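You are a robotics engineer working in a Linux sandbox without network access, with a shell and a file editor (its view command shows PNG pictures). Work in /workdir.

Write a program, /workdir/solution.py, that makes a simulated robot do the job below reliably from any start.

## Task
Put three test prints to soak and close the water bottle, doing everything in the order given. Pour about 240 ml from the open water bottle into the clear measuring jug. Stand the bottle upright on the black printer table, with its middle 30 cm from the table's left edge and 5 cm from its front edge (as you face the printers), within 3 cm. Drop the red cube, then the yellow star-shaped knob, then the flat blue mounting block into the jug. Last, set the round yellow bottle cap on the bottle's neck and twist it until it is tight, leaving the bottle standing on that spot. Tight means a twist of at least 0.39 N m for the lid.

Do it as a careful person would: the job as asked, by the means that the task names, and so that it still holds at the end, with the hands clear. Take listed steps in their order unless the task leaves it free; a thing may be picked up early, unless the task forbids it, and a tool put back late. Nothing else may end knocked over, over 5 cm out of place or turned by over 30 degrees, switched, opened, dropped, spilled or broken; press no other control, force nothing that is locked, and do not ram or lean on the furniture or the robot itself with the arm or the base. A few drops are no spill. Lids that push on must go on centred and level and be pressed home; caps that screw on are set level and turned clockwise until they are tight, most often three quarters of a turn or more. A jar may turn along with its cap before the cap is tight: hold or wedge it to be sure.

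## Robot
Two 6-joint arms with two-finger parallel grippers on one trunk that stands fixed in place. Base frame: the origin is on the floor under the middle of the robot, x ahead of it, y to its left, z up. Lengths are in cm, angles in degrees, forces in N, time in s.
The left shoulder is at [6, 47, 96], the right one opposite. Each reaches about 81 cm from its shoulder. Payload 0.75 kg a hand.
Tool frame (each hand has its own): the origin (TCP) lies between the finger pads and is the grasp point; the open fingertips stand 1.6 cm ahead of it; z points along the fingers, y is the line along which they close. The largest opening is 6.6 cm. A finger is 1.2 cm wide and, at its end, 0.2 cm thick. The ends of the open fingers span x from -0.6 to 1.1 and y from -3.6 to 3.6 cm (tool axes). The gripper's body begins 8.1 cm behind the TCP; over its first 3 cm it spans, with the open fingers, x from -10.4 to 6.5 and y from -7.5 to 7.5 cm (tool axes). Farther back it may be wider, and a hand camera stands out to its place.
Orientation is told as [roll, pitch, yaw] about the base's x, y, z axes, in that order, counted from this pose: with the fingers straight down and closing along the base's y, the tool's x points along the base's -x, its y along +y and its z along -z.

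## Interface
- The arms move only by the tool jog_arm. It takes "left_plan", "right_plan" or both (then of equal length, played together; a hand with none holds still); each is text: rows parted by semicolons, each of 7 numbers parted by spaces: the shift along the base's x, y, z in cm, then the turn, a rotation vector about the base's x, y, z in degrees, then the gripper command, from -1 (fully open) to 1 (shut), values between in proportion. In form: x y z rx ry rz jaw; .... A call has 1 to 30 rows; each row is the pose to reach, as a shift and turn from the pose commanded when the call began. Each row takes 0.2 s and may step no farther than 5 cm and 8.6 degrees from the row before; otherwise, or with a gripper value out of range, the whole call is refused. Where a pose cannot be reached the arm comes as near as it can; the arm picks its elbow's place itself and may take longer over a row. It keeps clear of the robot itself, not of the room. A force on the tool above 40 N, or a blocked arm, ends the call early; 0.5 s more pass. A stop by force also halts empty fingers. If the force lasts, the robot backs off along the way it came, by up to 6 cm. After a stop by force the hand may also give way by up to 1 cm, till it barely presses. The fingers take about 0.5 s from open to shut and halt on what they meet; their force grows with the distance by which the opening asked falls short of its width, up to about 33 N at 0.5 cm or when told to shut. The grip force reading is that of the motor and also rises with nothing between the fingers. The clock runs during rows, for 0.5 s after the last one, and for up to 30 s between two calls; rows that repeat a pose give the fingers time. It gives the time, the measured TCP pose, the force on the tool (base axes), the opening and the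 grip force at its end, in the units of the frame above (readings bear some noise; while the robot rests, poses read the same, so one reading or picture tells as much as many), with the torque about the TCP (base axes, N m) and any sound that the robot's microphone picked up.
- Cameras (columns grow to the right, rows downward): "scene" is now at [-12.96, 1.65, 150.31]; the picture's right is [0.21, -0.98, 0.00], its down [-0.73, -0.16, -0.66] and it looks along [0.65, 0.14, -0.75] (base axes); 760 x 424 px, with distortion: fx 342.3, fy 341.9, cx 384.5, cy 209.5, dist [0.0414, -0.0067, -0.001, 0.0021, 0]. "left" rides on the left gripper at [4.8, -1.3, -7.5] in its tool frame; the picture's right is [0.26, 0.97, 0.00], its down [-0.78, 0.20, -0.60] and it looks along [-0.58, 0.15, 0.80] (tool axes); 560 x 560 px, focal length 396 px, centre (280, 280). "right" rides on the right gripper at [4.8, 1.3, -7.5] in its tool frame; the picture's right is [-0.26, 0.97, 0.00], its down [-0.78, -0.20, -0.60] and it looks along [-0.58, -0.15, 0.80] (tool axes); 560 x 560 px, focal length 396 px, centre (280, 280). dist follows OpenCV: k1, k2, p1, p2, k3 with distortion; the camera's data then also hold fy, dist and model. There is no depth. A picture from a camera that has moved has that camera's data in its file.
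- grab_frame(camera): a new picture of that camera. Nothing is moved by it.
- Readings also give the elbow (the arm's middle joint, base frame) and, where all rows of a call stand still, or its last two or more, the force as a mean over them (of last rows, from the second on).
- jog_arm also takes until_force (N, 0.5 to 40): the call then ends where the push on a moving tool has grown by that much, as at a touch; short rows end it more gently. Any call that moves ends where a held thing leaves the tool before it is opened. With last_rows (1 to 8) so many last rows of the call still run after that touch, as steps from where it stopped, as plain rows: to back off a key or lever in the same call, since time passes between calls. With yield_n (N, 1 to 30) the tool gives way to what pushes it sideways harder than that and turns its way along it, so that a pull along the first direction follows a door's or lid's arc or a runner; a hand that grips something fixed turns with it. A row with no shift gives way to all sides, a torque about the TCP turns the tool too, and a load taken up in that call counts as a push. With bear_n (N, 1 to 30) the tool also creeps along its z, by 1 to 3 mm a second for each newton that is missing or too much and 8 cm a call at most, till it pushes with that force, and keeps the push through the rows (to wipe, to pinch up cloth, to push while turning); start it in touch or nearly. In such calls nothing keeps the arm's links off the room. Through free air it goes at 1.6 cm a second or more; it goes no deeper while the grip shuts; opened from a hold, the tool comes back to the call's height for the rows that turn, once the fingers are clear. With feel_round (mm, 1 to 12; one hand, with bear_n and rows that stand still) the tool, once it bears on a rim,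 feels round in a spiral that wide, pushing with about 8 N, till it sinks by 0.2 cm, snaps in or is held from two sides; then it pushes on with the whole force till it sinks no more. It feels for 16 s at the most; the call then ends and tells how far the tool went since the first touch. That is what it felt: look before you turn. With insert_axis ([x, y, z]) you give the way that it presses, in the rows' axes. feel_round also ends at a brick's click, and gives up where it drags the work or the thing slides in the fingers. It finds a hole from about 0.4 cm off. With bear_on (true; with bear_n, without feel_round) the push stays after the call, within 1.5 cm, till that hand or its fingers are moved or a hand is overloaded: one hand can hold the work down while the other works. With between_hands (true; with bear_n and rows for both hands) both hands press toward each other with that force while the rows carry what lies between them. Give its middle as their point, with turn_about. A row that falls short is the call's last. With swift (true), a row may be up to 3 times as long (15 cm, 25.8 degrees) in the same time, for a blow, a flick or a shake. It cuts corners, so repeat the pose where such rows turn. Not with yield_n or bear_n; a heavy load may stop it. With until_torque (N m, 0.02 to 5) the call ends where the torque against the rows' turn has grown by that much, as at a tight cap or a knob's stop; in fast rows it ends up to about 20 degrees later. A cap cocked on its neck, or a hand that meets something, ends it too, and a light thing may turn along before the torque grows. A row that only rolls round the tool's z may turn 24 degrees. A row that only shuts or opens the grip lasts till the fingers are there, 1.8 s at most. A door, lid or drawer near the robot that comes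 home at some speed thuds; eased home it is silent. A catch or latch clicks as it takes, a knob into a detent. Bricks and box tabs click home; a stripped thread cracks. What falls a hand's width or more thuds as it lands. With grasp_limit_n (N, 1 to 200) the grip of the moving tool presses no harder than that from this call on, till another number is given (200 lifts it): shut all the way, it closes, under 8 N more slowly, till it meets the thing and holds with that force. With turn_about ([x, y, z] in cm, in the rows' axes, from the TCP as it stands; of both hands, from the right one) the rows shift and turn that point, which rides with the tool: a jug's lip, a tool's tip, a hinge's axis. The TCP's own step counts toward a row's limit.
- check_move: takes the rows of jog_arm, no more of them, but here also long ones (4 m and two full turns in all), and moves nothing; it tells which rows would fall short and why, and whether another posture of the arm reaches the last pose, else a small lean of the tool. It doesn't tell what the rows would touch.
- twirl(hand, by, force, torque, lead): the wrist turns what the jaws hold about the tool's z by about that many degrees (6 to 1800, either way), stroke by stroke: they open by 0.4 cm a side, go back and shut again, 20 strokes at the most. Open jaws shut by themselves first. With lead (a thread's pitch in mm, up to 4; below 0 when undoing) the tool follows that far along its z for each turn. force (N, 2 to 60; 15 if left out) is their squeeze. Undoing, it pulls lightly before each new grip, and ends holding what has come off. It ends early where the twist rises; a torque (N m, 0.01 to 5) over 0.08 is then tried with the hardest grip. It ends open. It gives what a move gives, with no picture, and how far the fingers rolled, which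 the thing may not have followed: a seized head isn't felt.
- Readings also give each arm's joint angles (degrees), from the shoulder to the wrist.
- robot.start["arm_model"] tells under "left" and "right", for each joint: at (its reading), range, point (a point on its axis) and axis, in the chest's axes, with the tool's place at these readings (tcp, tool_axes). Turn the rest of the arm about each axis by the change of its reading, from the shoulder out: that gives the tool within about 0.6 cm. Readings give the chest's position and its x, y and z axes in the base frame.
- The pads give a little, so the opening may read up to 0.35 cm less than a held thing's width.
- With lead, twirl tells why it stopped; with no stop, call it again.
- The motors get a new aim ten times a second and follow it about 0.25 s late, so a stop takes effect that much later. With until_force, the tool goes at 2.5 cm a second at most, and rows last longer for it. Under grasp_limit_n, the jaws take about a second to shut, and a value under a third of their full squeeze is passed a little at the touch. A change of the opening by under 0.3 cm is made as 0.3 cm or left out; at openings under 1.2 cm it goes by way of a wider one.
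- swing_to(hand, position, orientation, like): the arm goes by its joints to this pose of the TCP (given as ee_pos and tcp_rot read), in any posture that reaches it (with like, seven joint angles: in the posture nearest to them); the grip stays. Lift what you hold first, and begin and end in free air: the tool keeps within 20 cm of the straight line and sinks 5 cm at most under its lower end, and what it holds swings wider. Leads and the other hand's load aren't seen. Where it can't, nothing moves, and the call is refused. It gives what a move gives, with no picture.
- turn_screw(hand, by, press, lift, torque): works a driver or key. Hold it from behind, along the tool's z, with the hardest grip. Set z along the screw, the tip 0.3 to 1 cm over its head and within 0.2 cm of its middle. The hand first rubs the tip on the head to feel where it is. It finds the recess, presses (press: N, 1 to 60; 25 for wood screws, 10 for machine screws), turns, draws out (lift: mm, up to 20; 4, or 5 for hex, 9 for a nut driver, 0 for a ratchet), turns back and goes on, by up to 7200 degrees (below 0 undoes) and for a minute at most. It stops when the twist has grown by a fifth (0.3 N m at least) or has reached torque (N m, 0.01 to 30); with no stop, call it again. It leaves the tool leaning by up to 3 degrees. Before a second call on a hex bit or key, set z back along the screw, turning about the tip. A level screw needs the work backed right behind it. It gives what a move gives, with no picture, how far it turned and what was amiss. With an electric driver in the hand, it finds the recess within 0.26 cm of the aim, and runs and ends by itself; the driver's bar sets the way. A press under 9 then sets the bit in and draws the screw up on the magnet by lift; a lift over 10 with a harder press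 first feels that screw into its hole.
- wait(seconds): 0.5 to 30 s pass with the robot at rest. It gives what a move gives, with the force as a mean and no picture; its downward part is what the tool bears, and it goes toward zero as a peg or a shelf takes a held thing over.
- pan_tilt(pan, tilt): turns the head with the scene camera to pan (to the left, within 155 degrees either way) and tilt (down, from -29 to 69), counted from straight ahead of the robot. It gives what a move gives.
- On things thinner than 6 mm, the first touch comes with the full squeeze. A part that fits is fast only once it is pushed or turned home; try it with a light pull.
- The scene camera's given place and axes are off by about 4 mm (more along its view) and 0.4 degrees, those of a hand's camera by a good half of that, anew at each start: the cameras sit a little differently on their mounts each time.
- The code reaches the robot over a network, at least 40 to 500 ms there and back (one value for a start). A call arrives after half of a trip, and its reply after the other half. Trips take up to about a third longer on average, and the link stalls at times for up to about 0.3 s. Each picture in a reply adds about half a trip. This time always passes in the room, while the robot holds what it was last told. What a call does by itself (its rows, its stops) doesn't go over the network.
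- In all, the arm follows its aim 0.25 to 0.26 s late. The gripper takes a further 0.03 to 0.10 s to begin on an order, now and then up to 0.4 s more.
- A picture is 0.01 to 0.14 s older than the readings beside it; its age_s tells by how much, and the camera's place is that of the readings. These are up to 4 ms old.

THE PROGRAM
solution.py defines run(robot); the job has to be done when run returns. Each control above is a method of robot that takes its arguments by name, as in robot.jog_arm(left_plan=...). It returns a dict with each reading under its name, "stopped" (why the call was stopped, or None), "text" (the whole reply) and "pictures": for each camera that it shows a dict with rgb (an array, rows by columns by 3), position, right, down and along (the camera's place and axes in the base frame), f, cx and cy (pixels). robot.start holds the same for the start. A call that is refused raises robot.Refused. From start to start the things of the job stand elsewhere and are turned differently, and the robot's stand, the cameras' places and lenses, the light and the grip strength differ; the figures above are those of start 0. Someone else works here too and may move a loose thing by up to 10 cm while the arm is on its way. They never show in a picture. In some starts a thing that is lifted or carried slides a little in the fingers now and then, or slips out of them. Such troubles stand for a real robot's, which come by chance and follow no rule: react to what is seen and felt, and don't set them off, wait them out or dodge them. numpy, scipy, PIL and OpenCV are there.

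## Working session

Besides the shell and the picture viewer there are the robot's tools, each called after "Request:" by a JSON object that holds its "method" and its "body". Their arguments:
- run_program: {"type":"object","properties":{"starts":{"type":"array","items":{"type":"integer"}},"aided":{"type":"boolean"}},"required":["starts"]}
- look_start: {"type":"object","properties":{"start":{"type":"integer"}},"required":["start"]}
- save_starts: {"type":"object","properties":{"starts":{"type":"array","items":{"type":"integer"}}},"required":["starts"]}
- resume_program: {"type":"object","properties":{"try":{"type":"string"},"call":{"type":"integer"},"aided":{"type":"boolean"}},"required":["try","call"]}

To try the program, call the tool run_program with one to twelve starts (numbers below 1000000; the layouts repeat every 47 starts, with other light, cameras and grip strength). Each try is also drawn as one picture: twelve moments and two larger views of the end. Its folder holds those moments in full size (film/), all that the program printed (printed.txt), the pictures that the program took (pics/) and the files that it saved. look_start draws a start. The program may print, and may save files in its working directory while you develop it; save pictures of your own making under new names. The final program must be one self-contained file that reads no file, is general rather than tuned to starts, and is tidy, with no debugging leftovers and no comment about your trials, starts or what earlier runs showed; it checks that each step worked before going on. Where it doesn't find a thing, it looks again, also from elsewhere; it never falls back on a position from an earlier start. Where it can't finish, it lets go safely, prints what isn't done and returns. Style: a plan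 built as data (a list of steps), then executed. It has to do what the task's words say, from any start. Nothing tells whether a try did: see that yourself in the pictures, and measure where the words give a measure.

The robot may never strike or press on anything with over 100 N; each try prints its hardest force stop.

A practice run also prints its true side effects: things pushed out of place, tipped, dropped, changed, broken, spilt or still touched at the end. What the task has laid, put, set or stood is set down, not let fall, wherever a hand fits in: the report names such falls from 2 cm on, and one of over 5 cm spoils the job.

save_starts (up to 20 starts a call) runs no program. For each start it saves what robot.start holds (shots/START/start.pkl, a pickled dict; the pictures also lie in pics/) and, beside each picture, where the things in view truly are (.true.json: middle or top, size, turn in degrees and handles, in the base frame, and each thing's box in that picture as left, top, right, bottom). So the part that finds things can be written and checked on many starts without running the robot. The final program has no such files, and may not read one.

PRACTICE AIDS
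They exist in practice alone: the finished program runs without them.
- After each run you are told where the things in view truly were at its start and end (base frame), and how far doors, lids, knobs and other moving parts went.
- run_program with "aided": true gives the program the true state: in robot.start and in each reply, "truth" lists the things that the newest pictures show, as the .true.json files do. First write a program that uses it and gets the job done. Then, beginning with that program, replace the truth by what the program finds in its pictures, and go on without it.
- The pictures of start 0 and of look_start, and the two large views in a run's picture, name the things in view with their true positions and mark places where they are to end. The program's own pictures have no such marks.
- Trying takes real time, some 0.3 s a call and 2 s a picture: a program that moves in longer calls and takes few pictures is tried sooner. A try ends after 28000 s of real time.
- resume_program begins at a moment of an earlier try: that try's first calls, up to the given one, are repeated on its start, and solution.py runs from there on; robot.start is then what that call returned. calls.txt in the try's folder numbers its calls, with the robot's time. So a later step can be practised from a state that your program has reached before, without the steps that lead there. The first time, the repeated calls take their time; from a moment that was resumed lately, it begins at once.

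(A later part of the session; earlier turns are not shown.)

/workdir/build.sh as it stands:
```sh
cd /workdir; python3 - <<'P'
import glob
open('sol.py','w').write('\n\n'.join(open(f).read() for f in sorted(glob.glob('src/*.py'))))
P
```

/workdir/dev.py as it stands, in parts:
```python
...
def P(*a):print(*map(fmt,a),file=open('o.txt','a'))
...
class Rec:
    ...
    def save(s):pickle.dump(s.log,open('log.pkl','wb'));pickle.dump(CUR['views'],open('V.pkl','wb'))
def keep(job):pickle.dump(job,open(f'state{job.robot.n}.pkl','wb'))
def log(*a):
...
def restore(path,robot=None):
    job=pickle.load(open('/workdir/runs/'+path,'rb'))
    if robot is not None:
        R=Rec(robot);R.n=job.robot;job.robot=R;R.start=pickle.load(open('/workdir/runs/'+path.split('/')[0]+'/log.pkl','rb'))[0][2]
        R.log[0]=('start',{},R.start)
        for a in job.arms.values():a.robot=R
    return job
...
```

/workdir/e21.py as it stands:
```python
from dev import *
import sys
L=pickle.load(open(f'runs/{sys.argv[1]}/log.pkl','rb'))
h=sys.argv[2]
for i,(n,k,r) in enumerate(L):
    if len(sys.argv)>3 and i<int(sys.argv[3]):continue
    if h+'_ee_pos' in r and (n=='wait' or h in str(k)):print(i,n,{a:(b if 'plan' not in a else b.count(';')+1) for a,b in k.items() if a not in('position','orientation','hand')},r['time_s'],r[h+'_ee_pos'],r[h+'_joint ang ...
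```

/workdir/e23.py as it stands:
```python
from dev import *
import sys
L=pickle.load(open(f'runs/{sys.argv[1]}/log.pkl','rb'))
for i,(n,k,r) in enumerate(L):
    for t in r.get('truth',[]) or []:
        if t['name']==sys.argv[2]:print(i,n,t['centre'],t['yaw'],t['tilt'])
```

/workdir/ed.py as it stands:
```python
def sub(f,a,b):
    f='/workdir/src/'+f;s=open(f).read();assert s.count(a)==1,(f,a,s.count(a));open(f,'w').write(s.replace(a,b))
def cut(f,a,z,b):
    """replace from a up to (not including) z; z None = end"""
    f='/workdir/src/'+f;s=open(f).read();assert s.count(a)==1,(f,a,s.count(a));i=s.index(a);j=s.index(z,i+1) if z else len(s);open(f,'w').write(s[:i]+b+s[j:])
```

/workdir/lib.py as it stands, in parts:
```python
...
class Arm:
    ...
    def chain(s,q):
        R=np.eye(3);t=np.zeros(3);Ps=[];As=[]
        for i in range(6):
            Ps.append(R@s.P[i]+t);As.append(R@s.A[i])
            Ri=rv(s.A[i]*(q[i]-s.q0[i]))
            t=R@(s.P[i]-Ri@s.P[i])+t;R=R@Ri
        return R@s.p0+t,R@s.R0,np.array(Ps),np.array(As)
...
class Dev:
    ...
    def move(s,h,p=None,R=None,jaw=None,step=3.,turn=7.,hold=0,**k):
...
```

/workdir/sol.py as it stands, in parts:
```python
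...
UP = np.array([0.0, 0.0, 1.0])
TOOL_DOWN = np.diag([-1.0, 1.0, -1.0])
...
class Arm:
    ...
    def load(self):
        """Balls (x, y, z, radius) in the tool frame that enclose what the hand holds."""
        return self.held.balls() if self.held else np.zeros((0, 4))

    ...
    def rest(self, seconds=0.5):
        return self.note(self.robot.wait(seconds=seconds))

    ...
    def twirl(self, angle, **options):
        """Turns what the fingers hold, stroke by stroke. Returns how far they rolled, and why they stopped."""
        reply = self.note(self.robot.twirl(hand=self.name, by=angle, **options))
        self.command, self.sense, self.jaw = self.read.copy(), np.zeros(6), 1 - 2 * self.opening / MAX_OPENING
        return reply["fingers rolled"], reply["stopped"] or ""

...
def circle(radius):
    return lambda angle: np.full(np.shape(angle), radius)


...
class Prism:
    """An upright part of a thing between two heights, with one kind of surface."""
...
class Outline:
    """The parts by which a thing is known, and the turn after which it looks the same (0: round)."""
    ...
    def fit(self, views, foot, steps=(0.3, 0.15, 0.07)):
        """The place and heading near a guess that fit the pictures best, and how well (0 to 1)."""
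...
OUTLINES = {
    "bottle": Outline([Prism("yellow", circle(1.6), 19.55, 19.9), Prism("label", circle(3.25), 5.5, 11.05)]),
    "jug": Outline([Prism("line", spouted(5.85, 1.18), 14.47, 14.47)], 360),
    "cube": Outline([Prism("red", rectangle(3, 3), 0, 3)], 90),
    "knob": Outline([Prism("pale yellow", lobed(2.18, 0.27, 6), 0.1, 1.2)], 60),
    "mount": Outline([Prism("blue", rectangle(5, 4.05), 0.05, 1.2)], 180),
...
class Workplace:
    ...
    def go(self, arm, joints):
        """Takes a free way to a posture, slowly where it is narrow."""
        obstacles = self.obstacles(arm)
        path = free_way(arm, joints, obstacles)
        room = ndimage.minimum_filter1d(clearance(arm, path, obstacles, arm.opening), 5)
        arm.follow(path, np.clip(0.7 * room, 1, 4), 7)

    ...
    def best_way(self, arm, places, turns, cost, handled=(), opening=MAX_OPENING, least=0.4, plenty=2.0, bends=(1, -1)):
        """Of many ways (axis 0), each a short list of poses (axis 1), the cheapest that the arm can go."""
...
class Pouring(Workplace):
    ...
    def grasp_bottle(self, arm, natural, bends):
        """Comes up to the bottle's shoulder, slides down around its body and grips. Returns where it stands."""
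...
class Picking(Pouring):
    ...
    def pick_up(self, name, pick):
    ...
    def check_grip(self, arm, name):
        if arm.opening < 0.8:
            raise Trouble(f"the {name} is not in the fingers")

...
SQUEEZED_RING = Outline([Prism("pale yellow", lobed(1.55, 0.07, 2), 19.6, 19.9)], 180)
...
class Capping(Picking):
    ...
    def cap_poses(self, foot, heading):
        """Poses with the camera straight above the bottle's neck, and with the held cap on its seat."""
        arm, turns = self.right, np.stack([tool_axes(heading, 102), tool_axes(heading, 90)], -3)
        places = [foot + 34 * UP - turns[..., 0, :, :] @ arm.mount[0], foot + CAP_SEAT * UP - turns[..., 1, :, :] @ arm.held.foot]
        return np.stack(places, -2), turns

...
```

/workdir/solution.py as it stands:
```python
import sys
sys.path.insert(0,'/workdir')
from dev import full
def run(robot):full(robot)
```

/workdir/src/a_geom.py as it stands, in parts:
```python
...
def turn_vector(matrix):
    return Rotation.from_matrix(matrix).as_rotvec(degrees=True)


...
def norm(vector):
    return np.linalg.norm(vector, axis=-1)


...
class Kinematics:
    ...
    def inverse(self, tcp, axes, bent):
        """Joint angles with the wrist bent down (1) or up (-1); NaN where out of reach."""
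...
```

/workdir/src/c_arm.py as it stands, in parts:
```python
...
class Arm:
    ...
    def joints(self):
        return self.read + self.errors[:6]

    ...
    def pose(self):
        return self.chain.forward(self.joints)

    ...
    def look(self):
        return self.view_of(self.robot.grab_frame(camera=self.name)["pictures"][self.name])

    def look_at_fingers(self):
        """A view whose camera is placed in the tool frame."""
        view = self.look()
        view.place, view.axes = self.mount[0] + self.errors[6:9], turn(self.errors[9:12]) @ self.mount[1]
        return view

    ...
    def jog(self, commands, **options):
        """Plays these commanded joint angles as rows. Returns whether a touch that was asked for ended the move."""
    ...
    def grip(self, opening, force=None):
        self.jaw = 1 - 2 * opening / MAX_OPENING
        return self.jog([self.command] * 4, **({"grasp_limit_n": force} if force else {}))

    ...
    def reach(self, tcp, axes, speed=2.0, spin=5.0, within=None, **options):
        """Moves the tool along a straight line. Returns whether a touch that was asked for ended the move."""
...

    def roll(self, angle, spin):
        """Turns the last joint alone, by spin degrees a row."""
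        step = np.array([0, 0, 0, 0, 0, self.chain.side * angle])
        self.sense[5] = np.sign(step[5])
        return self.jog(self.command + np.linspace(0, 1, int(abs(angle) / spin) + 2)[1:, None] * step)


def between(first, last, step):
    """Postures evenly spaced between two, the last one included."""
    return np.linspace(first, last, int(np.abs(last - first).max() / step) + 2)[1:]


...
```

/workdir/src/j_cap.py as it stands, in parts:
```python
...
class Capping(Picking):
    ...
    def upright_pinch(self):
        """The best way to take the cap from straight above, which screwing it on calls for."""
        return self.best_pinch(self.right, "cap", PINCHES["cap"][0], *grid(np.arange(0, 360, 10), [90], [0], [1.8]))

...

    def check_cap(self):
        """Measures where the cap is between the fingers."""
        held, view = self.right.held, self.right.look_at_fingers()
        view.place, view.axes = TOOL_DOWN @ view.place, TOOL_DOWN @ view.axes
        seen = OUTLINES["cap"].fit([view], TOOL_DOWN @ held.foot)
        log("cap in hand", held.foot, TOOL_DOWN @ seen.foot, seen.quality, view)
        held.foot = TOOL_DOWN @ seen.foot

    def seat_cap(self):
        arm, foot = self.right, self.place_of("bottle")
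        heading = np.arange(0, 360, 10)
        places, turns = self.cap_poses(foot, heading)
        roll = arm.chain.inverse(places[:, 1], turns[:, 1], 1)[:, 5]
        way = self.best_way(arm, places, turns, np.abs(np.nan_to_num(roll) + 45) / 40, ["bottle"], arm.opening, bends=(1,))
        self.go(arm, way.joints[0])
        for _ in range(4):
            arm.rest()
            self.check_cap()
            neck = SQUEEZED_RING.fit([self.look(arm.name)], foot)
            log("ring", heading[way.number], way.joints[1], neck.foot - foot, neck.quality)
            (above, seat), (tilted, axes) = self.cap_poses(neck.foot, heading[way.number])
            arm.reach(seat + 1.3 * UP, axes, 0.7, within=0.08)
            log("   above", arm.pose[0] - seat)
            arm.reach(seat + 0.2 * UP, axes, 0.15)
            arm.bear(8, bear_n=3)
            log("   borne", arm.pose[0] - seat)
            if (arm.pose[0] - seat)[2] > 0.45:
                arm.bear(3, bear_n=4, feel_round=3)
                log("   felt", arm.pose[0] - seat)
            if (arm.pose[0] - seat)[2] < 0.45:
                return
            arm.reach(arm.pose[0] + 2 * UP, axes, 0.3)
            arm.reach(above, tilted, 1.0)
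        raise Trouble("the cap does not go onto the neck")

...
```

View /workdir/runs/026_start6/film.png

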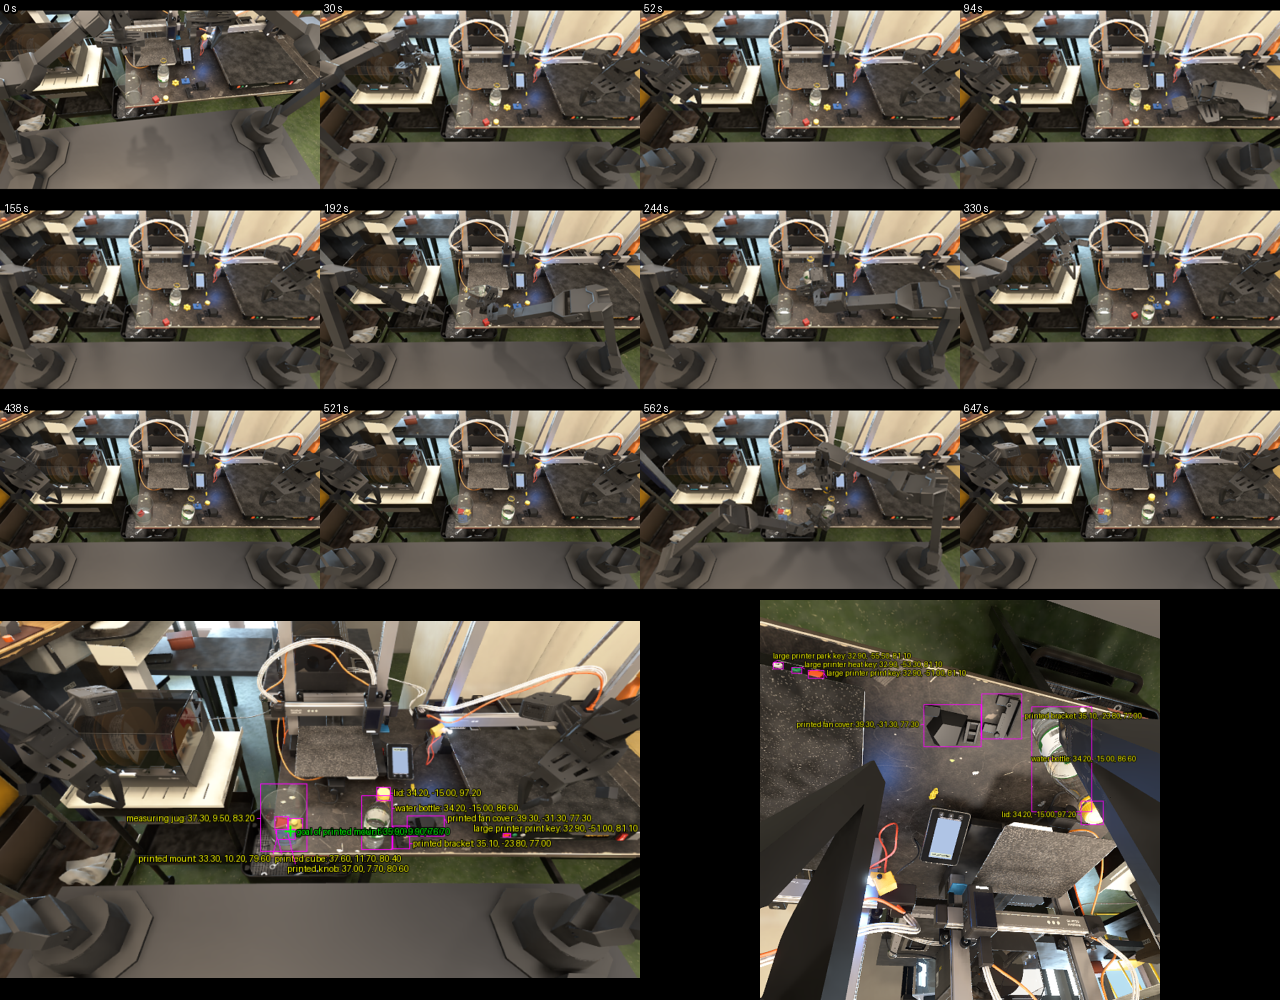

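```bash
cd /workdir; ls runs/026_start6/pics | wc -l; ls -la --time-style=full-iso runs/026_start6/*.pkl | awk '{print $7,$9}' | sort; ls runs/026_start6/pics | head -8; head -5 runs/026_start6/calls.txt | cut -c1-200; python3 - <<'P'
import pickle,collections
L=pickle.load(open('/workdir/runs/026_start6/log.pkl','rb'))
print(collections.Counter(n for n,k,r in L))
print(L[0][2]['arm_model']['right']['range'])
print(L[332][2]['text'])
P
```

```text
216
07:39:05.180338783 runs/026_start6/state57.pkl
07:39:47.340774050 runs/026_start6/state78.pkl
07:45:49.394022800 runs/026_start6/state138.pkl
07:46:26.412612853 runs/026_start6/state160.pkl
07:48:56.850672477 runs/026_start6/state249.pkl
07:49:50.245472834 runs/026_start6/state274.pkl
07:50:26.649678744 runs/026_start6/state298.pkl
07:53:36.856383987 runs/026_start6/state345.pkl
07:53:36.864628586 runs/026_start6/log.pkl
07:53:36.988628591 runs/026_start6/V.pkl
000_left.json
000_left.png
000_right.json
000_right.png
000_scene.json
000_scene.png
005_scene.json
005_scene.png
1 2.8 s jog_arm
2 4.8 s jog_arm
3 6.0 s pan_tilt
4 6.1 s grab_frame
5 7.6 s jog_arm
Counter({'jog_arm': 165, 'grab_frame': 105, 'wait': 70, 'swing_to': 2, 'twirl': 2, 'start': 1, 'pan_tilt': 1})
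[[-175.0, 175.0], [-104.0, 70.0], [0.0, 0.0], [2.0, 178.0], [-175.0, 175.0], [-105.0, 126.0], [-175.0, 175.0]]
time_s: 583.8
left_ee_pos: [33.82, -15.27, 84.88]
left_tcp_rot: [-13.1, -81.1, -37.1]
left_contact_force: [1.2, -2.6, -0.9]
left_mean force: [0.22, 0.72, 3.07]
left_wrist_torque: [0.2, 0.23, -0.14]
left_width: 5.46
left_finger_force: 19.8
left_joint angles: [72.1, 54.3, 0.0, 79.6, -145.3, 39.9, 157.4]
left_elbow: [14.6, 20.49, 108.71]
right_ee_pos: [34.76, -13.95, 98.4]
right_tcp_rot: [-2.4, 2.5, 91.6]
right_contact_force: [8.6, 11.4, 8.7]
right_mean force: [-2.53, -2.38, 10.0]
right_wrist_torque: [-0.35, 0.43, -0.04]
right_width: 3.07
right_finger_force: 21.6
right_joint angles: [50.5, 16.6, 0.0, 82.5, -3.5, 81.2, -40.6]
right_elbow: [15.09, -36.0, 123.1]
right joints allow a turn about the tool's z of: [210.0, -130.0]
the right tool went since the first touch: [0.29, 0.48, -0.69]
chest position: [-0.02, 0.03, 96.0]
chest axes: [[1.0, 0.0, 0.0002], [0.0, 1.0, -0.0001], [-0.0002, 0.0001, 1.0]]
head pan, tilt: [-0.1, 50.0]
stopped in row 3 (right hand): it sank and bears again, or is held from two sides; the commanded pose is now the measured one
```

```bash
cd /workdir; cat > e27.py <<'P'
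from dev import *
import sys
V=pickle.load(open(f'runs/{sys.argv[1]}/V.pkl','rb'))
ims=[]
for v in V:
    if v.name=='right' and v.n in eval(sys.argv[2]):
        print(v.n,v.place)
        ims.append(cv2.resize(v.rgb[130:480,130:480,::-1],None,fx=1.4,fy=1.4,interpolation=cv2.INTER_CUBIC))
cv2.imwrite('v/a.png',np.hstack(ims))
P
python3 e27.py 026_start6 '(322,325,326)'
```

```text
322 [-4.77  1.09  7.4 ]
325 [-4.77  1.09  7.4 ]
326 [ 34.15 -14.9  110.27]
```

View /workdir/v/a.png

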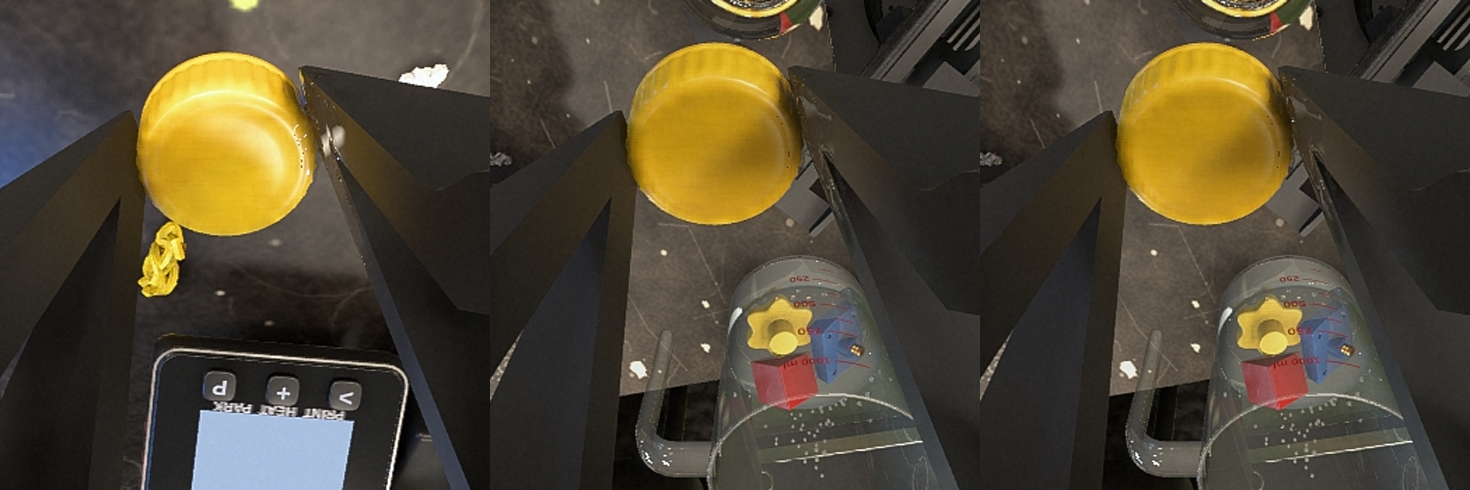

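```bash
cd /workdir; python3 - <<'P'
from ed import *
cut('j_cap.py','    def check_cap(self):','    def seat_cap(self):','''    def check_cap(self, sinking):
        """Measures where the cap is between the fingers. Once it is carried, it can only sink."""
        arm, held = self.right, self.right.held
        self.check_grip(arm, "cap")
        view = arm.look_at_fingers()
        view.place, view.axes = TOOL_DOWN @ view.place, TOOL_DOWN @ view.axes
        foot = TOOL_DOWN @ held.foot
        seen = OUTLINES["cap"].fit([view], foot).foot
        if sinking:
            sight = seen - view.place
            seen = np.append(foot[:2], view.place[2] + sight[2] * (foot - view.place)[0] / sight[0])
        log("cap in hand", held.foot, TOOL_DOWN @ seen, view)
        held.foot = TOOL_DOWN @ seen

''')
sub('j_cap.py','np.abs(np.nan_to_num(roll) + 45) / 40','np.abs(np.nan_to_num(roll) + 150) / 40')
sub('j_cap.py','''            self.check_cap()
            neck''','''            self.check_cap(True)
            neck''')
sub('j_cap.py','''        self.check_cap()
        self.seat''','''        self.check_cap(False)
        self.seat''')
sub('c_arm.py','def roll(self, angle, spin):','def roll(self, angle, spin, **options):')
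sub('c_arm.py','[1:, None] * step)','[1:, None] * step, **options)')
P
sh build.sh; cat > t27.py <<'P'
from dev import *
def run(robot):
    J=restore('026_start6/state298.pkl',robot);R=J.robot
    try:
        arm,steady=J.right,J.left
        J.room.things["bottle"] = J.grasp_bottle(steady, -45, (1, -1)), 0.0
        J.pick_up("cap", J.upright_pinch())
        J.check_cap(False)
        J.seat_cap()
        keep(J)
        def T():
            return [(R.true[n]['centre'],R.true[n]['yaw'],R.true[n]['tilt']) for n in('lid','water bottle')]
        P(R.n,T(),arm.joints[5])
        steady.grip(0,40);arm.grip(0,40)
        for i in range(12):
            if arm.joints[5]>140:break
            st=arm.roll(25,6,until_torque=0.2)
            P(R.n,st,arm.joints[5],arm.torque,arm.force,T(),arm.pose[0])
            if st:break
        keep(J)
        for i in range(2):
            st=arm.roll(min(25,168-arm.joints[5]),1,until_torque=0.4)
            P(R.n,st,arm.joints[5],arm.torque,arm.force,T(),arm.pose[0])
            if st:break
    except Exception:P(traceback.format_exc()[-900:])
    finally:R.save()
P
echo "import sys
sys.path.insert(0,'/workdir')
from t27 import run" > solution.py
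```

```text
(no output)
```

Request:
{"method": "resume_program", "body": {"try": "026_start6", "call": 298, "aided": true}}

```text
start 6: the program ran to its end; ended at 607 s after 50 calls; force stops 0; side effects: water bottle is still touched; water bottle/cap is still touched; picture: runs/027_start6/film.png
truly, at the start (base frame, cm): water bottle middle [43.5, -8.6, 86.6], turned -179.0 degrees; measuring jug middle [37.3, 9.5, 83.2], turned -14.0 degrees; printer table top [40.0, -2.0, 76.0], turned -90.0 degrees; printed cube middle [32.0, -3.0, 77.5], turned -149.0 degrees; printed knob middle [43.4, -16.5, 77.3], turned 170.0 degrees; printed mount middle [44.0, -23.0, 77.0], turned -90.0 degrees; belt tension knob middle [48.7, -4.0, 81.6], turned to 150.0 degrees (shut 0.0, open 180.0); lid middle [33.0, -9.0, 76.6], turned -90.0 degrees; printed bracket middle [35.1, -23.8, 77.0], turned 2.0 degrees; blue mount brass insert middle [44.0, -23.0, 78.3], slid to -0.0 (shut 0.0, open 0.6); printed fan cover middle [39.3, -31.3, 77.3], turned -85.0 degrees; data cable middle [51.8, -2.8, 78.5]; filament scrap middle [47.7, -24.1, 76.2], turned -70.0 degrees; motor cable middle [62.9, 10.1, 82.9]
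truly, at the end (base frame, cm): water bottle middle [34.4, -14.8, 86.7], turned -165.0 degrees; measuring jug middle [37.3, 9.5, 83.2], turned -14.0 degrees; printer table top [40.0, -2.0, 76.0], turned -90.0 degrees; printed cube middle [37.6, 11.7, 80.4], turned -160.0 degrees; printed knob middle [37.0, 7.7, 80.6], turned 138.0 degrees; printed mount middle [33.3, 10.2, 79.6], turned -93.0 degrees; lid middle [34.5, -14.5, 97.1], turned 170.0 degrees; printed bracket middle [35.1, -23.8, 77.0], turned 2.0 degrees; belt tension knob middle [48.7, -4.0, 81.6], turned to 150.0 degrees (shut 0.0, open 180.0); printed fan cover middle [39.3, -31.3, 77.3], turned -85.0 degrees; data cable middle [51.8, -2.8, 78.5]; small printer print key middle [57.5, -24.7, 79.6], slid to -0.0 (shut 0.0, open 0.2); small build plate middle [63.9, -4.8, 85.4], turned -90.0 degrees; small printer bed middle [64.7, -4.8, 84.8], slid to 0.0 (shut 0.0, open 19.0); large printer print key middle [32.9, -51.0, 81.1], slid to -0.0 (shut 0.0, open 0.2); motor cable middle [62.9, 10.1, 82.9]
truly, parts that move: belt tension knob turns from 0 (shut) to 180 (open) degrees: 150 at the start, 150 to 150 on the way, 150 at the end; blue mount brass insert slides from 0 (shut) to 6 (open) mm: -0 at the start, -0 to -0 on the way, 0 at the end; large printer print key slides from 0 (shut) to 2 (open) mm: -0 at the start, -0 to -0 on the way, -0 at the end; near spool dryer lid turns from 0 (shut) to 98 (open) degrees: -0 at the start, -0 to -0 on the way, -0 at the end; small printer park key slides from 0 (shut) to 2 (open) mm: -0 at the start, -0 to -0 on the way, -0 at the end; small printer heat key slides from 0 (shut) to 2 (open) mm: -0 at the start, -0 to -0 on the way, -0 at the end; camera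 light button slides from 0 (shut) to 2 (open) mm: -0 at the start, -0 to -0 on the way, -0 at the end; small printer print key slides from 0 (shut) to 2 (open) mm: -0 at the start, -0 to -0 on the way, -0 at the end
```

```bash
cd /workdir; cat runs/027_start6/o.txt | cut -c1-260
```

```text
302 bottle -50 8 2.51 [-0.22 0.13 0. ] 0.44
305 check bottle [-0.16 0.09 0. ] 0.36
305 check jug [0.01 0. 0. ] 0.47
314 pick cap right [0.69 20. 90. 0. 5. ] [0.15 -0.03 0. ] 0 0.95
319 at [-0.13 -0.04 -0.11] [-4.5 -3.2 4.5]
322 opening 3.07
323 cap in hand [-0.02 0. 1.72] [-0.03 0.07 1.72]
327 cap in hand [-0.03 0.07 1.72] [-0.03 0.07 1.88]
328 ring 200 [50. 14.11 86.24 -0.24 79.67 -149.95] [0.15 -0.07 0. ] 0.70
331 above [0.05 0.04 1.23]
333 borne [0.25 -0.07 0.5 ]
STOP 334 jog_arm stopped in row 3 (right hand): it sank and bears again, or is held from two sides; the commanded pose is now the measure
334 felt [0.35 0.14 -0.09]
334 (((34.60 -14.70 97.30) 71.00 1) ((34.40 -14.90 86.70) -165.00 1)) -149.42
337 False -124.52 [0.15 -0.07 0.04] [-1.8 -3.2 -2. ] (((34.60 -14.80 97.30) 47.00 1) ((34.50 -14.90 86.70) -165.00 1)) [34.25 -14.56 98.35]
338 False -99.13 [0.21 0.06 0.03] [-5.6 -6.9 -3.3] (((34.50 -14.80 97.30) 22.00 0) ((34.40 -14.90 86.70) -165.00 0)) [34.18 -14.63 98.35]
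339 False -73.94 [0.27 -0.05 0.07] [-10.2 -13. -8.6] (((34.40 -14.90 97.30) -3.00 0) ((34.40 -14.90 86.80) -165.00 0)) [34.08 -14.67 98.34]
340 False -49.06 [0.21 0.07 0.09] [-10.5 -11.2 -6.2] (((34.40 -14.90 97.30) -28.00 0) ((34.40 -14.90 86.80) -165.00 0)) [34.06 -14.68 98.33]
341 False -24.17 [0.38 -0.11 0.09] [-11.6 -13.3 -8.9] (((34.30 -14.90 97.30) -53.00 1) ((34.40 -14.90 86.80) -166.00 0)) [34.06 -14.61 98.35]
342 False 0.73 [0.21 -0.03 0.1 ] [-8.7 -10.7 -7.3] (((34.30 -14.80 97.30) -78.00 1) ((34.40 -14.90 86.80) -166.00 1)) [34.05 -14.53 98.35]
343 False 25.21 [0.29 -0.06 0.07] [-9.3 -11.5 -8.2] (((34.30 -14.70 97.30) -103.00 1) ((34.40 -14.90 86.80) -165.00 1)) [34.05 -14.51 98.35]
344 False 49.85 [0.19 0.01 0.13] [-6.1 -5.5 -4.8] (((34.30 -14.70 97.30) -128.00 2) ((34.40 -14.90 86.90) -165.00 1)) [34.06 -14.47 98.34]
345 False 74.42 [-0.09 0.11 0.08] [-1.1 -0.1 -1. ] (((34.40 -14.60 97.30) -153.00 2) ((34.40 -14.90 86.90) -165.00 2)) [34.13 -14.43 98.33]
346 False 98.70 [0.13 -0.07 0.29] [2.3 3.8 -0.4] (((34.50 -14.50 97.20) -177.00 2) ((34.40 -14.90 86.80) -165.00 2)) [34.23 -14.38 98.19]
STOP 347 jog_arm stopped in row 4 (right hand): the torque grew by the amount asked; the commanded pose is now the measured one
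347 True 111.79 [-0.12 0.31 -0.4 ] [2. 2.7 0. ] (((34.50 -14.50 97.10) 170.00 2) ((34.40 -14.80 86.80) -165.00 2)) [34.25 -14.34 98.15]
STOP 348 jog_arm stopped in row 6 (right hand): the torque grew by the amount asked; the commanded pose is now the measured one
348 True 112.21 [-0.15 0.21 0.09] [2.4 2.1 0. ] (((34.50 -14.50 97.10) 170.00 2) ((34.40 -14.80 86.70) -165.00 2)) [34.23 -14.33 98.13]
```

```bash
cd /workdir; cat > t27.py <<'P'
from dev import *
def run(robot):
    J=restore('027_start6/state347.pkl',robot);R=J.robot;R.n=348
    try:
        arm,steady=J.right,J.left
        arm.rest();arm.command=arm.read.copy()
        def T():
            return [(R.true[n]['centre'],R.true[n]['yaw'],R.true[n]['tilt']) for n in('lid','water bottle')]
        P(R.n,T(),arm.joints[5])
        for tq in (0.45,0.6,0.8,1.0,1.5):
            t=arm.time
            st=arm.twirl(40,force=33,torque=tq)
            P(R.n,tq,st,arm.joints[5],arm.torque,arm.force,T(),arm.pose[0],arm.opening,arm.time-t)
    except Exception:P(traceback.format_exc()[-900:])
    finally:R.save()
P
```

```text
(no output)
```

Request:
{"method": "resume_program", "body": {"try": "027_start6", "call": 348, "aided": true}}

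```text
start 6: the program ran to its end; ended at 685 s after 6 calls; force stops 0; side effects: water bottle is still touched; picture: runs/028_start6/film.png
truly, at the start (base frame, cm): water bottle middle [43.5, -8.6, 86.6], turned -179.0 degrees; measuring jug middle [37.3, 9.5, 83.2], turned -14.0 degrees; printer table top [40.0, -2.0, 76.0], turned -90.0 degrees; printed cube middle [32.0, -3.0, 77.5], turned -149.0 degrees; printed knob middle [43.4, -16.5, 77.3], turned 170.0 degrees; printed mount middle [44.0, -23.0, 77.0], turned -90.0 degrees; belt tension knob middle [48.7, -4.0, 81.6], turned to 150.0 degrees (shut 0.0, open 180.0); lid middle [33.0, -9.0, 76.6], turned -90.0 degrees; printed bracket middle [35.1, -23.8, 77.0], turned 2.0 degrees; blue mount brass insert middle [44.0, -23.0, 78.3], slid to -0.0 (shut 0.0, open 0.6); printed fan cover middle [39.3, -31.3, 77.3], turned -85.0 degrees; data cable middle [51.8, -2.8, 78.5]; filament scrap middle [47.7, -24.1, 76.2], turned -70.0 degrees; motor cable middle [62.9, 10.1, 82.9]
truly, at the end (base frame, cm): water bottle middle [34.3, -14.6, 86.7], turned -166.0 degrees; measuring jug middle [37.3, 9.5, 83.2], turned -14.0 degrees; printer table top [40.0, -2.0, 76.0], turned -90.0 degrees; printed cube middle [37.6, 11.7, 80.4], turned -160.0 degrees; printed knob middle [37.0, 7.7, 80.6], turned 138.0 degrees; printed mount middle [33.3, 10.2, 79.6], turned -93.0 degrees; lid middle [34.5, -14.9, 97.1], turned 158.0 degrees; printed bracket middle [35.1, -23.8, 77.0], turned 2.0 degrees; belt tension knob middle [48.7, -4.0, 81.6], turned to 150.0 degrees (shut 0.0, open 180.0); printed fan cover middle [39.3, -31.3, 77.3], turned -85.0 degrees; data cable middle [51.8,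 -2.8, 78.5]; filament scrap middle [55.2, -31.1, 76.5], turned -10.0 degrees; small build plate middle [63.9, -4.8, 85.4], turned -90.0 degrees; large printer print key middle [32.9, -51.0, 81.1], slid to -0.0 (shut 0.0, open 0.2); motor cable middle [62.9, 10.1, 82.9]; small printer head middle [72.9, -17.2, 93.9], slid to -0.0 (shut -22.0, open 0.0)
truly, parts that move: belt tension knob turns from 0 (shut) to 180 (open) degrees: 150 at the start, 150 to 150 on the way, 150 at the end; blue mount brass insert slides from 0 (shut) to 6 (open) mm: -0 at the start, -0 to -0 on the way, -0 at the end; large printer print key slides from 0 (shut) to 2 (open) mm: -0 at the start, -0 to -0 on the way, -0 at the end; large printer heat key slides from 0 (shut) to 2 (open) mm: -0 at the start, -0 to -0 on the way, -0 at the end; large printer park key slides from 0 (shut) to 2 (open) mm: -0 at the start, -0 to -0 on the way, -0 at the end; small printer print key slides from 0 (shut) to 2 (open) mm: -0 at the start, -0 to -0 on the way, -0 at the end; small printer heat key slides from 0 (shut) to 2 (open) mm: -0 at the start, -0 to -0 on the way, -0 at the end; small printer park key slides from 0 (shut) to 2 (open) mm: -0 at the start, -0 to -0 on the way, -0 at the end
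```

```bash
cd /workdir; cat runs/028_start6/o.txt | cut -c1-300
```

```text
349 (((34.20 -14.20 97.10) 169.00 2) ((34.30 -14.60 86.70) -165.00 2)) 114.35
STOP 350 twirl the twist at the wrist rose to the torque asked for
350 0.45 (0.00 the twist at the wrist rose to the torque asked for) 147.43 [0.18 -0.32 -0.02] [-3.7 -4. -2.4] (((34.20 -14.20 97.10) 166.00 2) ((34.30 -14.60 86.70) -165.00 2)) [33.92 -14.12 97.86] 4.63 21.20
STOP 351 twirl the twist at the wrist rose to the torque asked for
351 0.60 (6.00 the twist at the wrist rose to the torque asked for) 119.36 [0.15 -0.23 0.01] [-1.7 0.3 -0.5] (((34.20 -14.30 97.10) 165.00 2) ((34.20 -14.60 86.70) -165.00 2)) [33.8 -13.94 98.06] 4.68 20.80
352 0.80 (40.00 ) 99.42 [-0.21 0.34 0. ] [0.9 0.9 2.2] (((34.30 -14.40 97.10) 160.00 1) ((34.20 -14.60 86.70) -165.00 1)) [33.87 -13.91 98.3 ] 4.63 14.10
353 1.00 (40.00 ) 139.39 [0.11 0.11 -0.01] [-3.4 -3. -0.7] (((34.20 -14.80 97.00) 158.00 1) ((33.90 -14.70 86.70) -167.00 1)) [33.92 -13.8 98.32] 4.65 5.80
354 1.50 (40.00 ) 124.04 [0.32 -0.09 0.02] [-4.8 -6.2 -3. ] (((34.50 -14.90 97.10) 158.00 2) ((34.30 -14.60 86.70) -166.00 2)) [33.85 -13.63 98.54] 4.50 12.50
```

```bash
cd /workdir; cat > t27.py <<'P'
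from dev import *
def run(robot):
    J=restore('027_start6/state334.pkl',robot);R=J.robot;R.n=344
    try:
        arm,steady=J.right,J.left
        arm.rest();arm.command=arm.read.copy();arm.jaw=1;steady.jaw=1
        def T():
            return [(R.true[n]['centre'],R.true[n]['yaw'],R.true[n]['tilt']) for n in('lid','water bottle')]
        P(R.n,T(),arm.joints[5])
        for i in range(22):
            arm.roll(5,2)
            P(R.n,arm.joints[5],arm.command[5]-arm.read[5],arm.torque,T(),arm.pose[0],arm.opening)
            if arm.joints[5]>160:break
    except Exception:P(traceback.format_exc()[-900:])
    finally:R.save()
P
```

```text
(no output)
```

Request:
{"method": "resume_program", "body": {"try": "027_start6", "call": 344, "aided": true}}

```text
start 6: the program ran to its end; ended at 632 s after 23 calls; force stops 0; side effects: water bottle is still touched; water bottle/cap is still touched; picture: runs/029_start6/film.png
truly, at the start (base frame, cm): water bottle middle [43.5, -8.6, 86.6], turned -179.0 degrees; measuring jug middle [37.3, 9.5, 83.2], turned -14.0 degrees; printer table top [40.0, -2.0, 76.0], turned -90.0 degrees; printed cube middle [32.0, -3.0, 77.5], turned -149.0 degrees; printed knob middle [43.4, -16.5, 77.3], turned 170.0 degrees; printed mount middle [44.0, -23.0, 77.0], turned -90.0 degrees; belt tension knob middle [48.7, -4.0, 81.6], turned to 150.0 degrees (shut 0.0, open 180.0); lid middle [33.0, -9.0, 76.6], turned -90.0 degrees; printed bracket middle [35.1, -23.8, 77.0], turned 2.0 degrees; blue mount brass insert middle [44.0, -23.0, 78.3], slid to -0.0 (shut 0.0, open 0.6); printed fan cover middle [39.3, -31.3, 77.3], turned -85.0 degrees; data cable middle [51.8, -2.8, 78.5]; filament scrap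 middle [47.7, -24.1, 76.2], turned -70.0 degrees; motor cable middle [62.9, 10.1, 82.9]
truly, at the end (base frame, cm): water bottle middle [34.2, -15.1, 86.7], turned -166.0 degrees; measuring jug middle [37.3, 9.5, 83.2], turned -14.0 degrees; printer table top [40.0, -2.0, 76.0], turned -90.0 degrees; printed cube middle [37.6, 11.7, 80.4], turned -160.0 degrees; printed knob middle [37.0, 7.7, 80.6], turned 138.0 degrees; printed mount middle [33.3, 10.2, 79.6], turned -93.0 degrees; lid middle [34.4, -15.0, 97.9], turned 110.0 degrees; printed bracket middle [35.1, -23.8, 77.0], turned 2.0 degrees; filament scrap middle [47.7, -24.1, 76.2], turned -70.0 degrees; belt tension knob middle [48.7, -4.0, 81.6], turned to 150.0 degrees (shut 0.0, open 180.0); printed fan cover middle [39.3, -31.3, 77.3], turned -85.0 degrees; data cable middle [51.8, -2.8, 78.5]; filament scrap middle [55.2, -31.1, 76.5], turned -10.0 degrees; small build plate middle [63.9, -4.8, 85.4], turned -90.0 degrees; large printer print key middle [32.9, -51.0, 81.1], slid to -0.0 (shut 0.0, open 0.2); motor cable middle [62.9, 10.1, 82.9]
truly, parts that move: belt tension knob turns from 0 (shut) to 180 (open) degrees: 150 at the start, 150 to 150 on the way, 150 at the end; blue mount brass insert slides from 0 (shut) to 6 (open) mm: -0 at the start, -0 to -0 on the way, -0 at the end; large printer print key slides from 0 (shut) to 2 (open) mm: -0 at the start, -0 to -0 on the way, -0 at the end; large printer heat key slides from 0 (shut) to 2 (open) mm: -0 at the start, -0 to -0 on the way, -0 at the end; large printer park key slides from 0 (shut) to 2 (open) mm: -0 at the start, -0 to -0 on the way, -0 at the end; small printer print key slides from 0 (shut) to 2 (open) mm: -0 at the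 start, -0 to -0 on the way, -0 at the end; small printer heat key slides from 0 (shut) to 2 (open) mm: -0 at the start, -0 to -0 on the way, -0 at the end; small printer park key slides from 0 (shut) to 2 (open) mm: -0 at the start, -0 to -0 on the way, -0 at the end
```

```bash
cd /workdir; cat runs/029_start6/o.txt | cut -c1-300
```

```text
345 (((34.10 -14.90 97.80) -140.00 28) ((34.40 -14.90 86.70) -165.00 0)) 49.12
346 54.67 -0.55 [-0.09 0.2 0.03] (((34.10 -14.90 97.80) -146.00 28) ((34.40 -14.90 86.70) -165.00 0)) [33.92 -14.67 98.76] 3.07
347 59.49 -0.37 [0.08 0.08 0.05] (((34.10 -14.90 97.80) -150.00 28) ((34.40 -14.90 86.70) -165.00 1)) [33.93 -14.67 98.74] 3.07
348 64.47 -0.35 [-0.17 0.19 0.02] (((34.10 -14.90 97.80) -155.00 28) ((34.40 -14.90 86.70) -165.00 1)) [33.94 -14.66 98.75] 3.07
349 69.51 -0.40 [-0.12 0.17 0.08] (((34.10 -14.80 97.80) -160.00 29) ((34.40 -14.90 86.70) -165.00 1)) [33.94 -14.65 98.74] 3.07
350 74.43 -0.31 [-0.01 0.14 0.01] (((34.10 -14.90 97.80) -165.00 29) ((34.40 -14.90 86.70) -165.00 1)) [33.88 -14.66 98.74] 3.07
351 79.55 -0.43 [-0.17 0.31 0.02] (((34.10 -14.80 97.80) -170.00 29) ((34.40 -14.90 86.70) -165.00 1)) [33.9 -14.64 98.73] 3.07
352 84.67 -0.55 [-0.05 0.23 -0.01] (((34.10 -14.80 97.80) -175.00 30) ((34.40 -14.90 86.70) -165.00 1)) [33.9 -14.66 98.73] 3.07
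353 89.61 -0.49 [0.37 -0.04 0.08] (((34.10 -14.90 97.80) -180.00 30) ((34.40 -14.90 86.70) -165.00 1)) [33.87 -14.7 98.75] 3.07
354 94.58 -0.46 [0.14 0.03 0.05] (((34.10 -14.90 97.80) 175.00 30) ((34.40 -14.90 86.70) -165.00 1)) [33.87 -14.67 98.76] 3.07
355 99.72 -0.60 [0.46 -0.1 0.03] (((34.10 -14.80 97.80) 170.00 31) ((34.40 -14.90 86.70) -165.00 1)) [33.88 -14.66 98.76] 3.07
356 104.67 -0.55 [0.48 -0.12 0.07] (((34.10 -14.80 97.80) 166.00 31) ((34.40 -14.90 86.70) -165.00 1)) [33.9 -14.66 98.77] 3.07
357 109.64 -0.52 [0.43 -0.09 0.05] (((34.10 -14.80 97.80) 161.00 31) ((34.40 -15.00 86.70) -165.00 2)) [33.93 -14.66 98.79] 3.07
358 114.61 -0.49 [-0.05 0.24 0. ] (((34.20 -14.90 97.90) 156.00 32) ((34.40 -15.00 86.70) -165.00 2)) [33.94 -14.72 98.81] 3.07
359 119.82 -0.70 [0.38 -0.19 0.07] (((34.20 -14.90 97.90) 151.00 32) ((34.40 -15.00 86.70) -165.00 2)) [33.96 -14.7 98.84] 3.07
360 124.78 -0.66 [-0.16 0.34 -0.04] (((34.20 -14.80 97.90) 146.00 32) ((34.40 -15.00 86.70) -165.00 2)) [33.99 -14.68 98.83] 3.07
361 129.91 -0.79 [0.22 -0.27 0.05] (((34.30 -14.80 97.90) 141.00 32) ((34.30 -15.00 86.70) -165.00 2)) [34.02 -14.66 98.8 ] 3.07
362 134.96 -0.84 [-0.01 -0.05 0.04] (((34.30 -14.80 97.90) 136.00 33) ((34.30 -15.00 86.70) -165.00 2)) [34.02 -14.67 98.82] 3.07
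363 139.66 -0.54 [-0.08 -0.07 0.08] (((34.30 -14.80 97.90) 131.00 33) ((34.30 -15.00 86.70) -165.00 2)) [34.02 -14.67 98.81] 3.07
364 144.47 -0.35 [0.35 -0.3 0.07] (((34.30 -14.90 97.90) 126.00 33) ((34.30 -15.00 86.70) -165.00 2)) [34.01 -14.77 98.83] 3.07
365 149.53 -0.41 [0.15 -0.29 0.09] (((34.30 -14.90 97.90) 121.00 33) ((34.20 -15.10 86.70) -166.00 2)) [34.05 -14.76 98.83] 3.07
366 154.49 -0.37 [0.13 -0.09 0.05] (((34.30 -14.90 97.90) 116.00 33) ((34.20 -15.10 86.70) -166.00 2)) [34.09 -14.78 98.8 ] 3.07
367 159.83 -0.71 [0.39 -0.17 0.03] (((34.40 -15.00 97.90) 111.00 34) ((34.20 -15.10 86.70) -166.00 2)) [34.1 -14.81 98.81] 3.07
```

```bash
cd /workdir; python3 e23.py 027_start6 lid | sed -n '20,40p'; python3 e23.py 027_start6 'water bottle' | sed -n '20,40p' | awk '{print $1,$3,$4,$5,$6,$7}' | tr '\n' ';'; python3 e21.py 027_start6 right 28 | head -9 | cut -c1-200; cat runs/029_start6/calls.txt | sed -n '328,346p' | tr '\n' ';';  cat runs/027_start6/calls.txt | sed -n '328,346p' | tr '\n' ';'
```

```text
20 jog_arm [47.0, -30.1, 76.6] -120.0 0
21 wait [47.0, -30.1, 76.6] -120.0 0
22 jog_arm [47.0, -30.0, 76.7] -120.0 0
23 jog_arm [46.8, -30.1, 78.1] -121.0 0
24 jog_arm [46.9, -29.9, 82.2] -120.0 0
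25 grab_frame [46.9, -29.9, 82.2] -120.0 0
26 jog_arm [34.7, -15.8, 102.3] 51.0 14
27 jog_arm [31.1, -14.6, 101.2] 72.0 12
28 wait [31.0, -14.7, 101.2] 72.0 12
29 grab_frame [31.0, -14.7, 101.2] 72.0 12
30 grab_frame [31.0, -14.7, 101.2] 72.0 12
31 jog_arm [34.2, -14.7, 98.6] 72.0 0
32 wait [34.2, -14.7, 98.6] 72.0 0
33 jog_arm [34.3, -14.8, 98.6] 72.0 0
34 jog_arm [34.5, -14.9, 97.9] 71.0 1
35 jog_arm [34.5, -14.9, 97.9] 71.0 1
36 jog_arm [34.6, -14.7, 97.3] 71.0 1
37 jog_arm [34.6, -14.7, 97.3] 71.0 1
38 jog_arm [34.6, -14.7, 97.3] 71.0 1
39 jog_arm [34.6, -14.8, 97.3] 47.0 1
40 jog_arm [34.5, -14.8, 97.3] 22.0 0
19 [34.2, -15.0, 86.7] -166.0 0;20 [34.2, -15.0, 86.7] -166.0 0;21 [34.2, -15.0, 86.7] -166.0 0;22 [34.2, -15.0, 86.7] -166.0 0;23 [34.2, -15.0, 86.6] -166.0 0;24 [34.2, -15.0, 86.6] -166.0 0;25 [34.2, -15.0, 86.6] -166.0 0;26 [34.2, -15.0, 86.6] -166.0 0;27 [34.2, -15.0, 86.6] -166.0 0;28 [34.2, -15.0, 86.6] -166.0 0;29 [34.2, -15.0, 86.6] -166.0 0;30 [34.2, -15.0, 86.6] -166.0 0;31 [34.2, -15.0, 86.6] -166.0 0;32 [34.2, -15.0, 86.6] -166.0 0;33 [34.2, -15.0, 86.6] -166.0 0;34 [34.2, -15.0, 86.7] -166.0 0;35 [34.2, -15.0, 86.7] -166.0 0;36 [34.4, -14.9, 86.7] -165.0 1;37 [34.4, -14.9, 86.7] -165.0 1;38 [34.4, -14.9, 86.7] -165.0 1;39 [34.5, -14.9, 86.7] -165.0 1;28 wait {'seconds': 0.5} 567.5 [30.78, -14.31, 102.14] [57.2, 3.0, 0.0, 94.9, -9.5, 71.5, -142.3] 2.99 [8.6, 12.1, 0.8] 
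31 jog_arm {'right_plan': 9} 570.3 [34.14, -14.38, 99.4] [50.0, 14.2, 0.0, 83.9, -1.8, 81.2, -151.6] 2.99 [-10.6, -10.1, -4.9] 
32 wait {'seconds': 0.5} 571.4 [34.15, -14.37, 99.41] [50.0, 14.3, 0.0, 83.8, -1.8, 81.2, -151.6] 2.99 [-8.8, -10.0, -2.9] 
33 jog_arm {'right_plan': 3} 572.6 [34.27, -14.47, 99.47] [49.8, 14.2, 0.0, 83.8, -1.6, 81.3, -151.9] 2.99 [1.3, 3.0, -6.8] 
34 jog_arm {'right_plan': 9} 575.0 [34.48, -14.59, 98.75] [49.6, 14.0, 0.0, 85.5, -2.1, 79.0, -151.4] 3.02 [4.9, 5.1, 14.3] 
35 jog_arm {'right_plan': 8, 'bear_n': 3} 577.2 [34.47, -14.59, 98.75] [49.6, 14.0, 0.0, 85.5, -2.1, 79.0, -151.4] 2.99 [4.9, 6.9, 11.4] 
36 jog_arm {'right_plan': 3, 'bear_n': 4, 'feel_round': 3} 584.8 [34.57, -14.37, 98.16] [49.9, 14.7, 0.0, 85.7, -2.5, 78.3, -150.8] 2.99 [4.4, 5.0, 6.1] stopped in row 3 (right hand): it sank and bear
38 jog_arm {'right_plan': 4, 'grasp_limit_n': 40} 587.6 [34.58, -14.38, 98.17] [49.9, 14.7, 0.0, 85.7, -2.5, 78.3, -150.8] 2.99 [-2.3, -2.2, -1.1] 
39 jog_arm {'right_plan': 5, 'until_torque': 0.2} 589.2 [34.56, -14.39, 98.15] [50.1, 14.7, 0.0, 85.7, -3.0, 78.3, -126.0] 2.99 [-1.8, -3.2, -2.0] 
328 567.8 s grab_frame;329 570.3 s jog_arm;330 571.4 s wait;331 572.6 s jog_arm;332 575.0 s jog_arm;333 577.2 s jog_arm;334 587.9 s jog_arm;335 589.3 s jog_arm;336 590.7 s jog_arm;337 592.3 s jog_arm;338 594.0 s jog_arm;339 595.6 s jog_arm;340 597.2 s jog_arm;341 598.8 s jog_arm;342 600.4 s jog_arm;343 602.3 s jog_arm;344 603.9 s jog_arm;345 605.0 s wait;346 606.2 s jog_arm;328 567.8 s grab_frame;329 570.3 s jog_arm;330 571.4 s wait;331 572.6 s jog_arm;332 575.0 s jog_arm;333 577.2 s jog_arm;334 584.8 s jog_arm;335 586.2 s jog_arm;336 587.6 s jog_arm;337 589.2 s jog_arm;338 590.9 s jog_arm;339 592.5 s jog_arm;340 594.1 s jog_arm;341 595.7 s jog_arm;342 597.4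 s jog_arm;343 599.1 s jog_arm;344 600.7 s jog_arm;345 602.3 s jog_arm;346 603.9 s jog_arm;
```

```bash
cd /workdir; python3 - <<'P'
from ed import *
cut('c_arm.py','    def roll(self, angle, spin, **options):','def between(','''    def turn_joint(self, joint, angle, spin, **options):
        """Turns one joint alone, by spin degrees a row. Returns whether a stop that was asked for ended the move."""
        self.sense[joint] = np.sign(angle)
        share = np.linspace(0, 1, int(abs(angle) / spin) + 2)[1:, None]
        return self.jog(self.command + share * angle * np.eye(6)[joint], **options)

    def roll(self, angle, spin, **options):
        return self.turn_joint(5, self.chain.side * angle, spin, **options)

    def lower(self, height):
        """Takes the TCP to this height, unless it meets something, by the shoulder alone.

        At the shoulder's own height that is a plumb line, which friction in the other joints cannot bend."""
        start = self.pose[0]
        per_cm = np.degrees(1 / norm((start - self.chain.shoulder)[:2]))
        for _ in range(10):
            self.turn_joint(1, 0.25 * per_cm * np.sign(start[2] - height), 0.1)
            if abs(self.pose[0][2] - start[2]) > 0.12:
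                break
        self.turn_joint(1, (self.pose[0][2] - height) * per_cm, 0.15)


''')
P
sh build.sh; cat > t27.py <<'P'
from dev import *
def run(robot):
    J=restore('026_start6/state298.pkl',robot);R=J.robot
    try:
        arm,steady=J.right,J.left
        sol.FIRM=8
        foot=J.grasp_bottle(steady, -45, (1, -1))
        J.room.things["bottle"] = foot, 0.0
        sol.FIRM=40;sol.TIP_GAP=0.15
        J.pick_up("cap", J.upright_pinch())
        J.check_cap(False)
        def T():
            a,b=R.true['lid'],R.true['water bottle']
            return np.array(a['centre'])-b['centre'],a['tilt'],b['tilt']
        heading = np.arange(0, 360, 10)
        places, turns = J.cap_poses(foot, heading)
        roll = arm.chain.inverse(places[:, 1], turns[:, 1], 1)[:, 5]
        way = J.best_way(arm, places, turns, np.abs(np.nan_to_num(roll) + 150) / 40, ["bottle"], arm.opening, bends=(1,))
        J.go(arm, way.joints[0]);h=heading[way.number]
        arm.rest();J.check_cap(True)
        v=J.look('right')
        neck=Outline([Prism("pale yellow", circle(1.6), 19.6, 19.9)]).fit([v],foot);P('round',neck.foot-foot,neck.quality)
        n2=SQUEEZED_RING.fit([v],foot);P('oval',n2.foot-foot,n2.quality)
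        (above, seat), (tilted, axes) = J.cap_poses(neck.foot, h)
        J.seat,J.seat_axes,J.neck=seat,axes,neck
        keep(J)
        for off in [(0,0),(.2,0),(0,.2),(-.2,0),(0,-.2),(-.15,-.15),(.15,-.15),(.15,.15),(-.15,.15),(0,0)]:
            arm.reach(seat + 1.4 * UP+[*off,0], axes, 0.7, within=0.06)
            a=arm.pose[0]-seat;J.look('right')
            arm.lower(seat[2]+0.1)
            P(R.n,off,a,'->',arm.pose[0]-seat,T(),turn_vector(arm.pose[1]@axes.T));J.look('right')
            arm.lower(seat[2]+1.6)
            P('    up',arm.pose[0]-seat,T())
    except Exception:P(traceback.format_exc()[-900:])
    finally:R.save()
P
```

```text
(no output)
```

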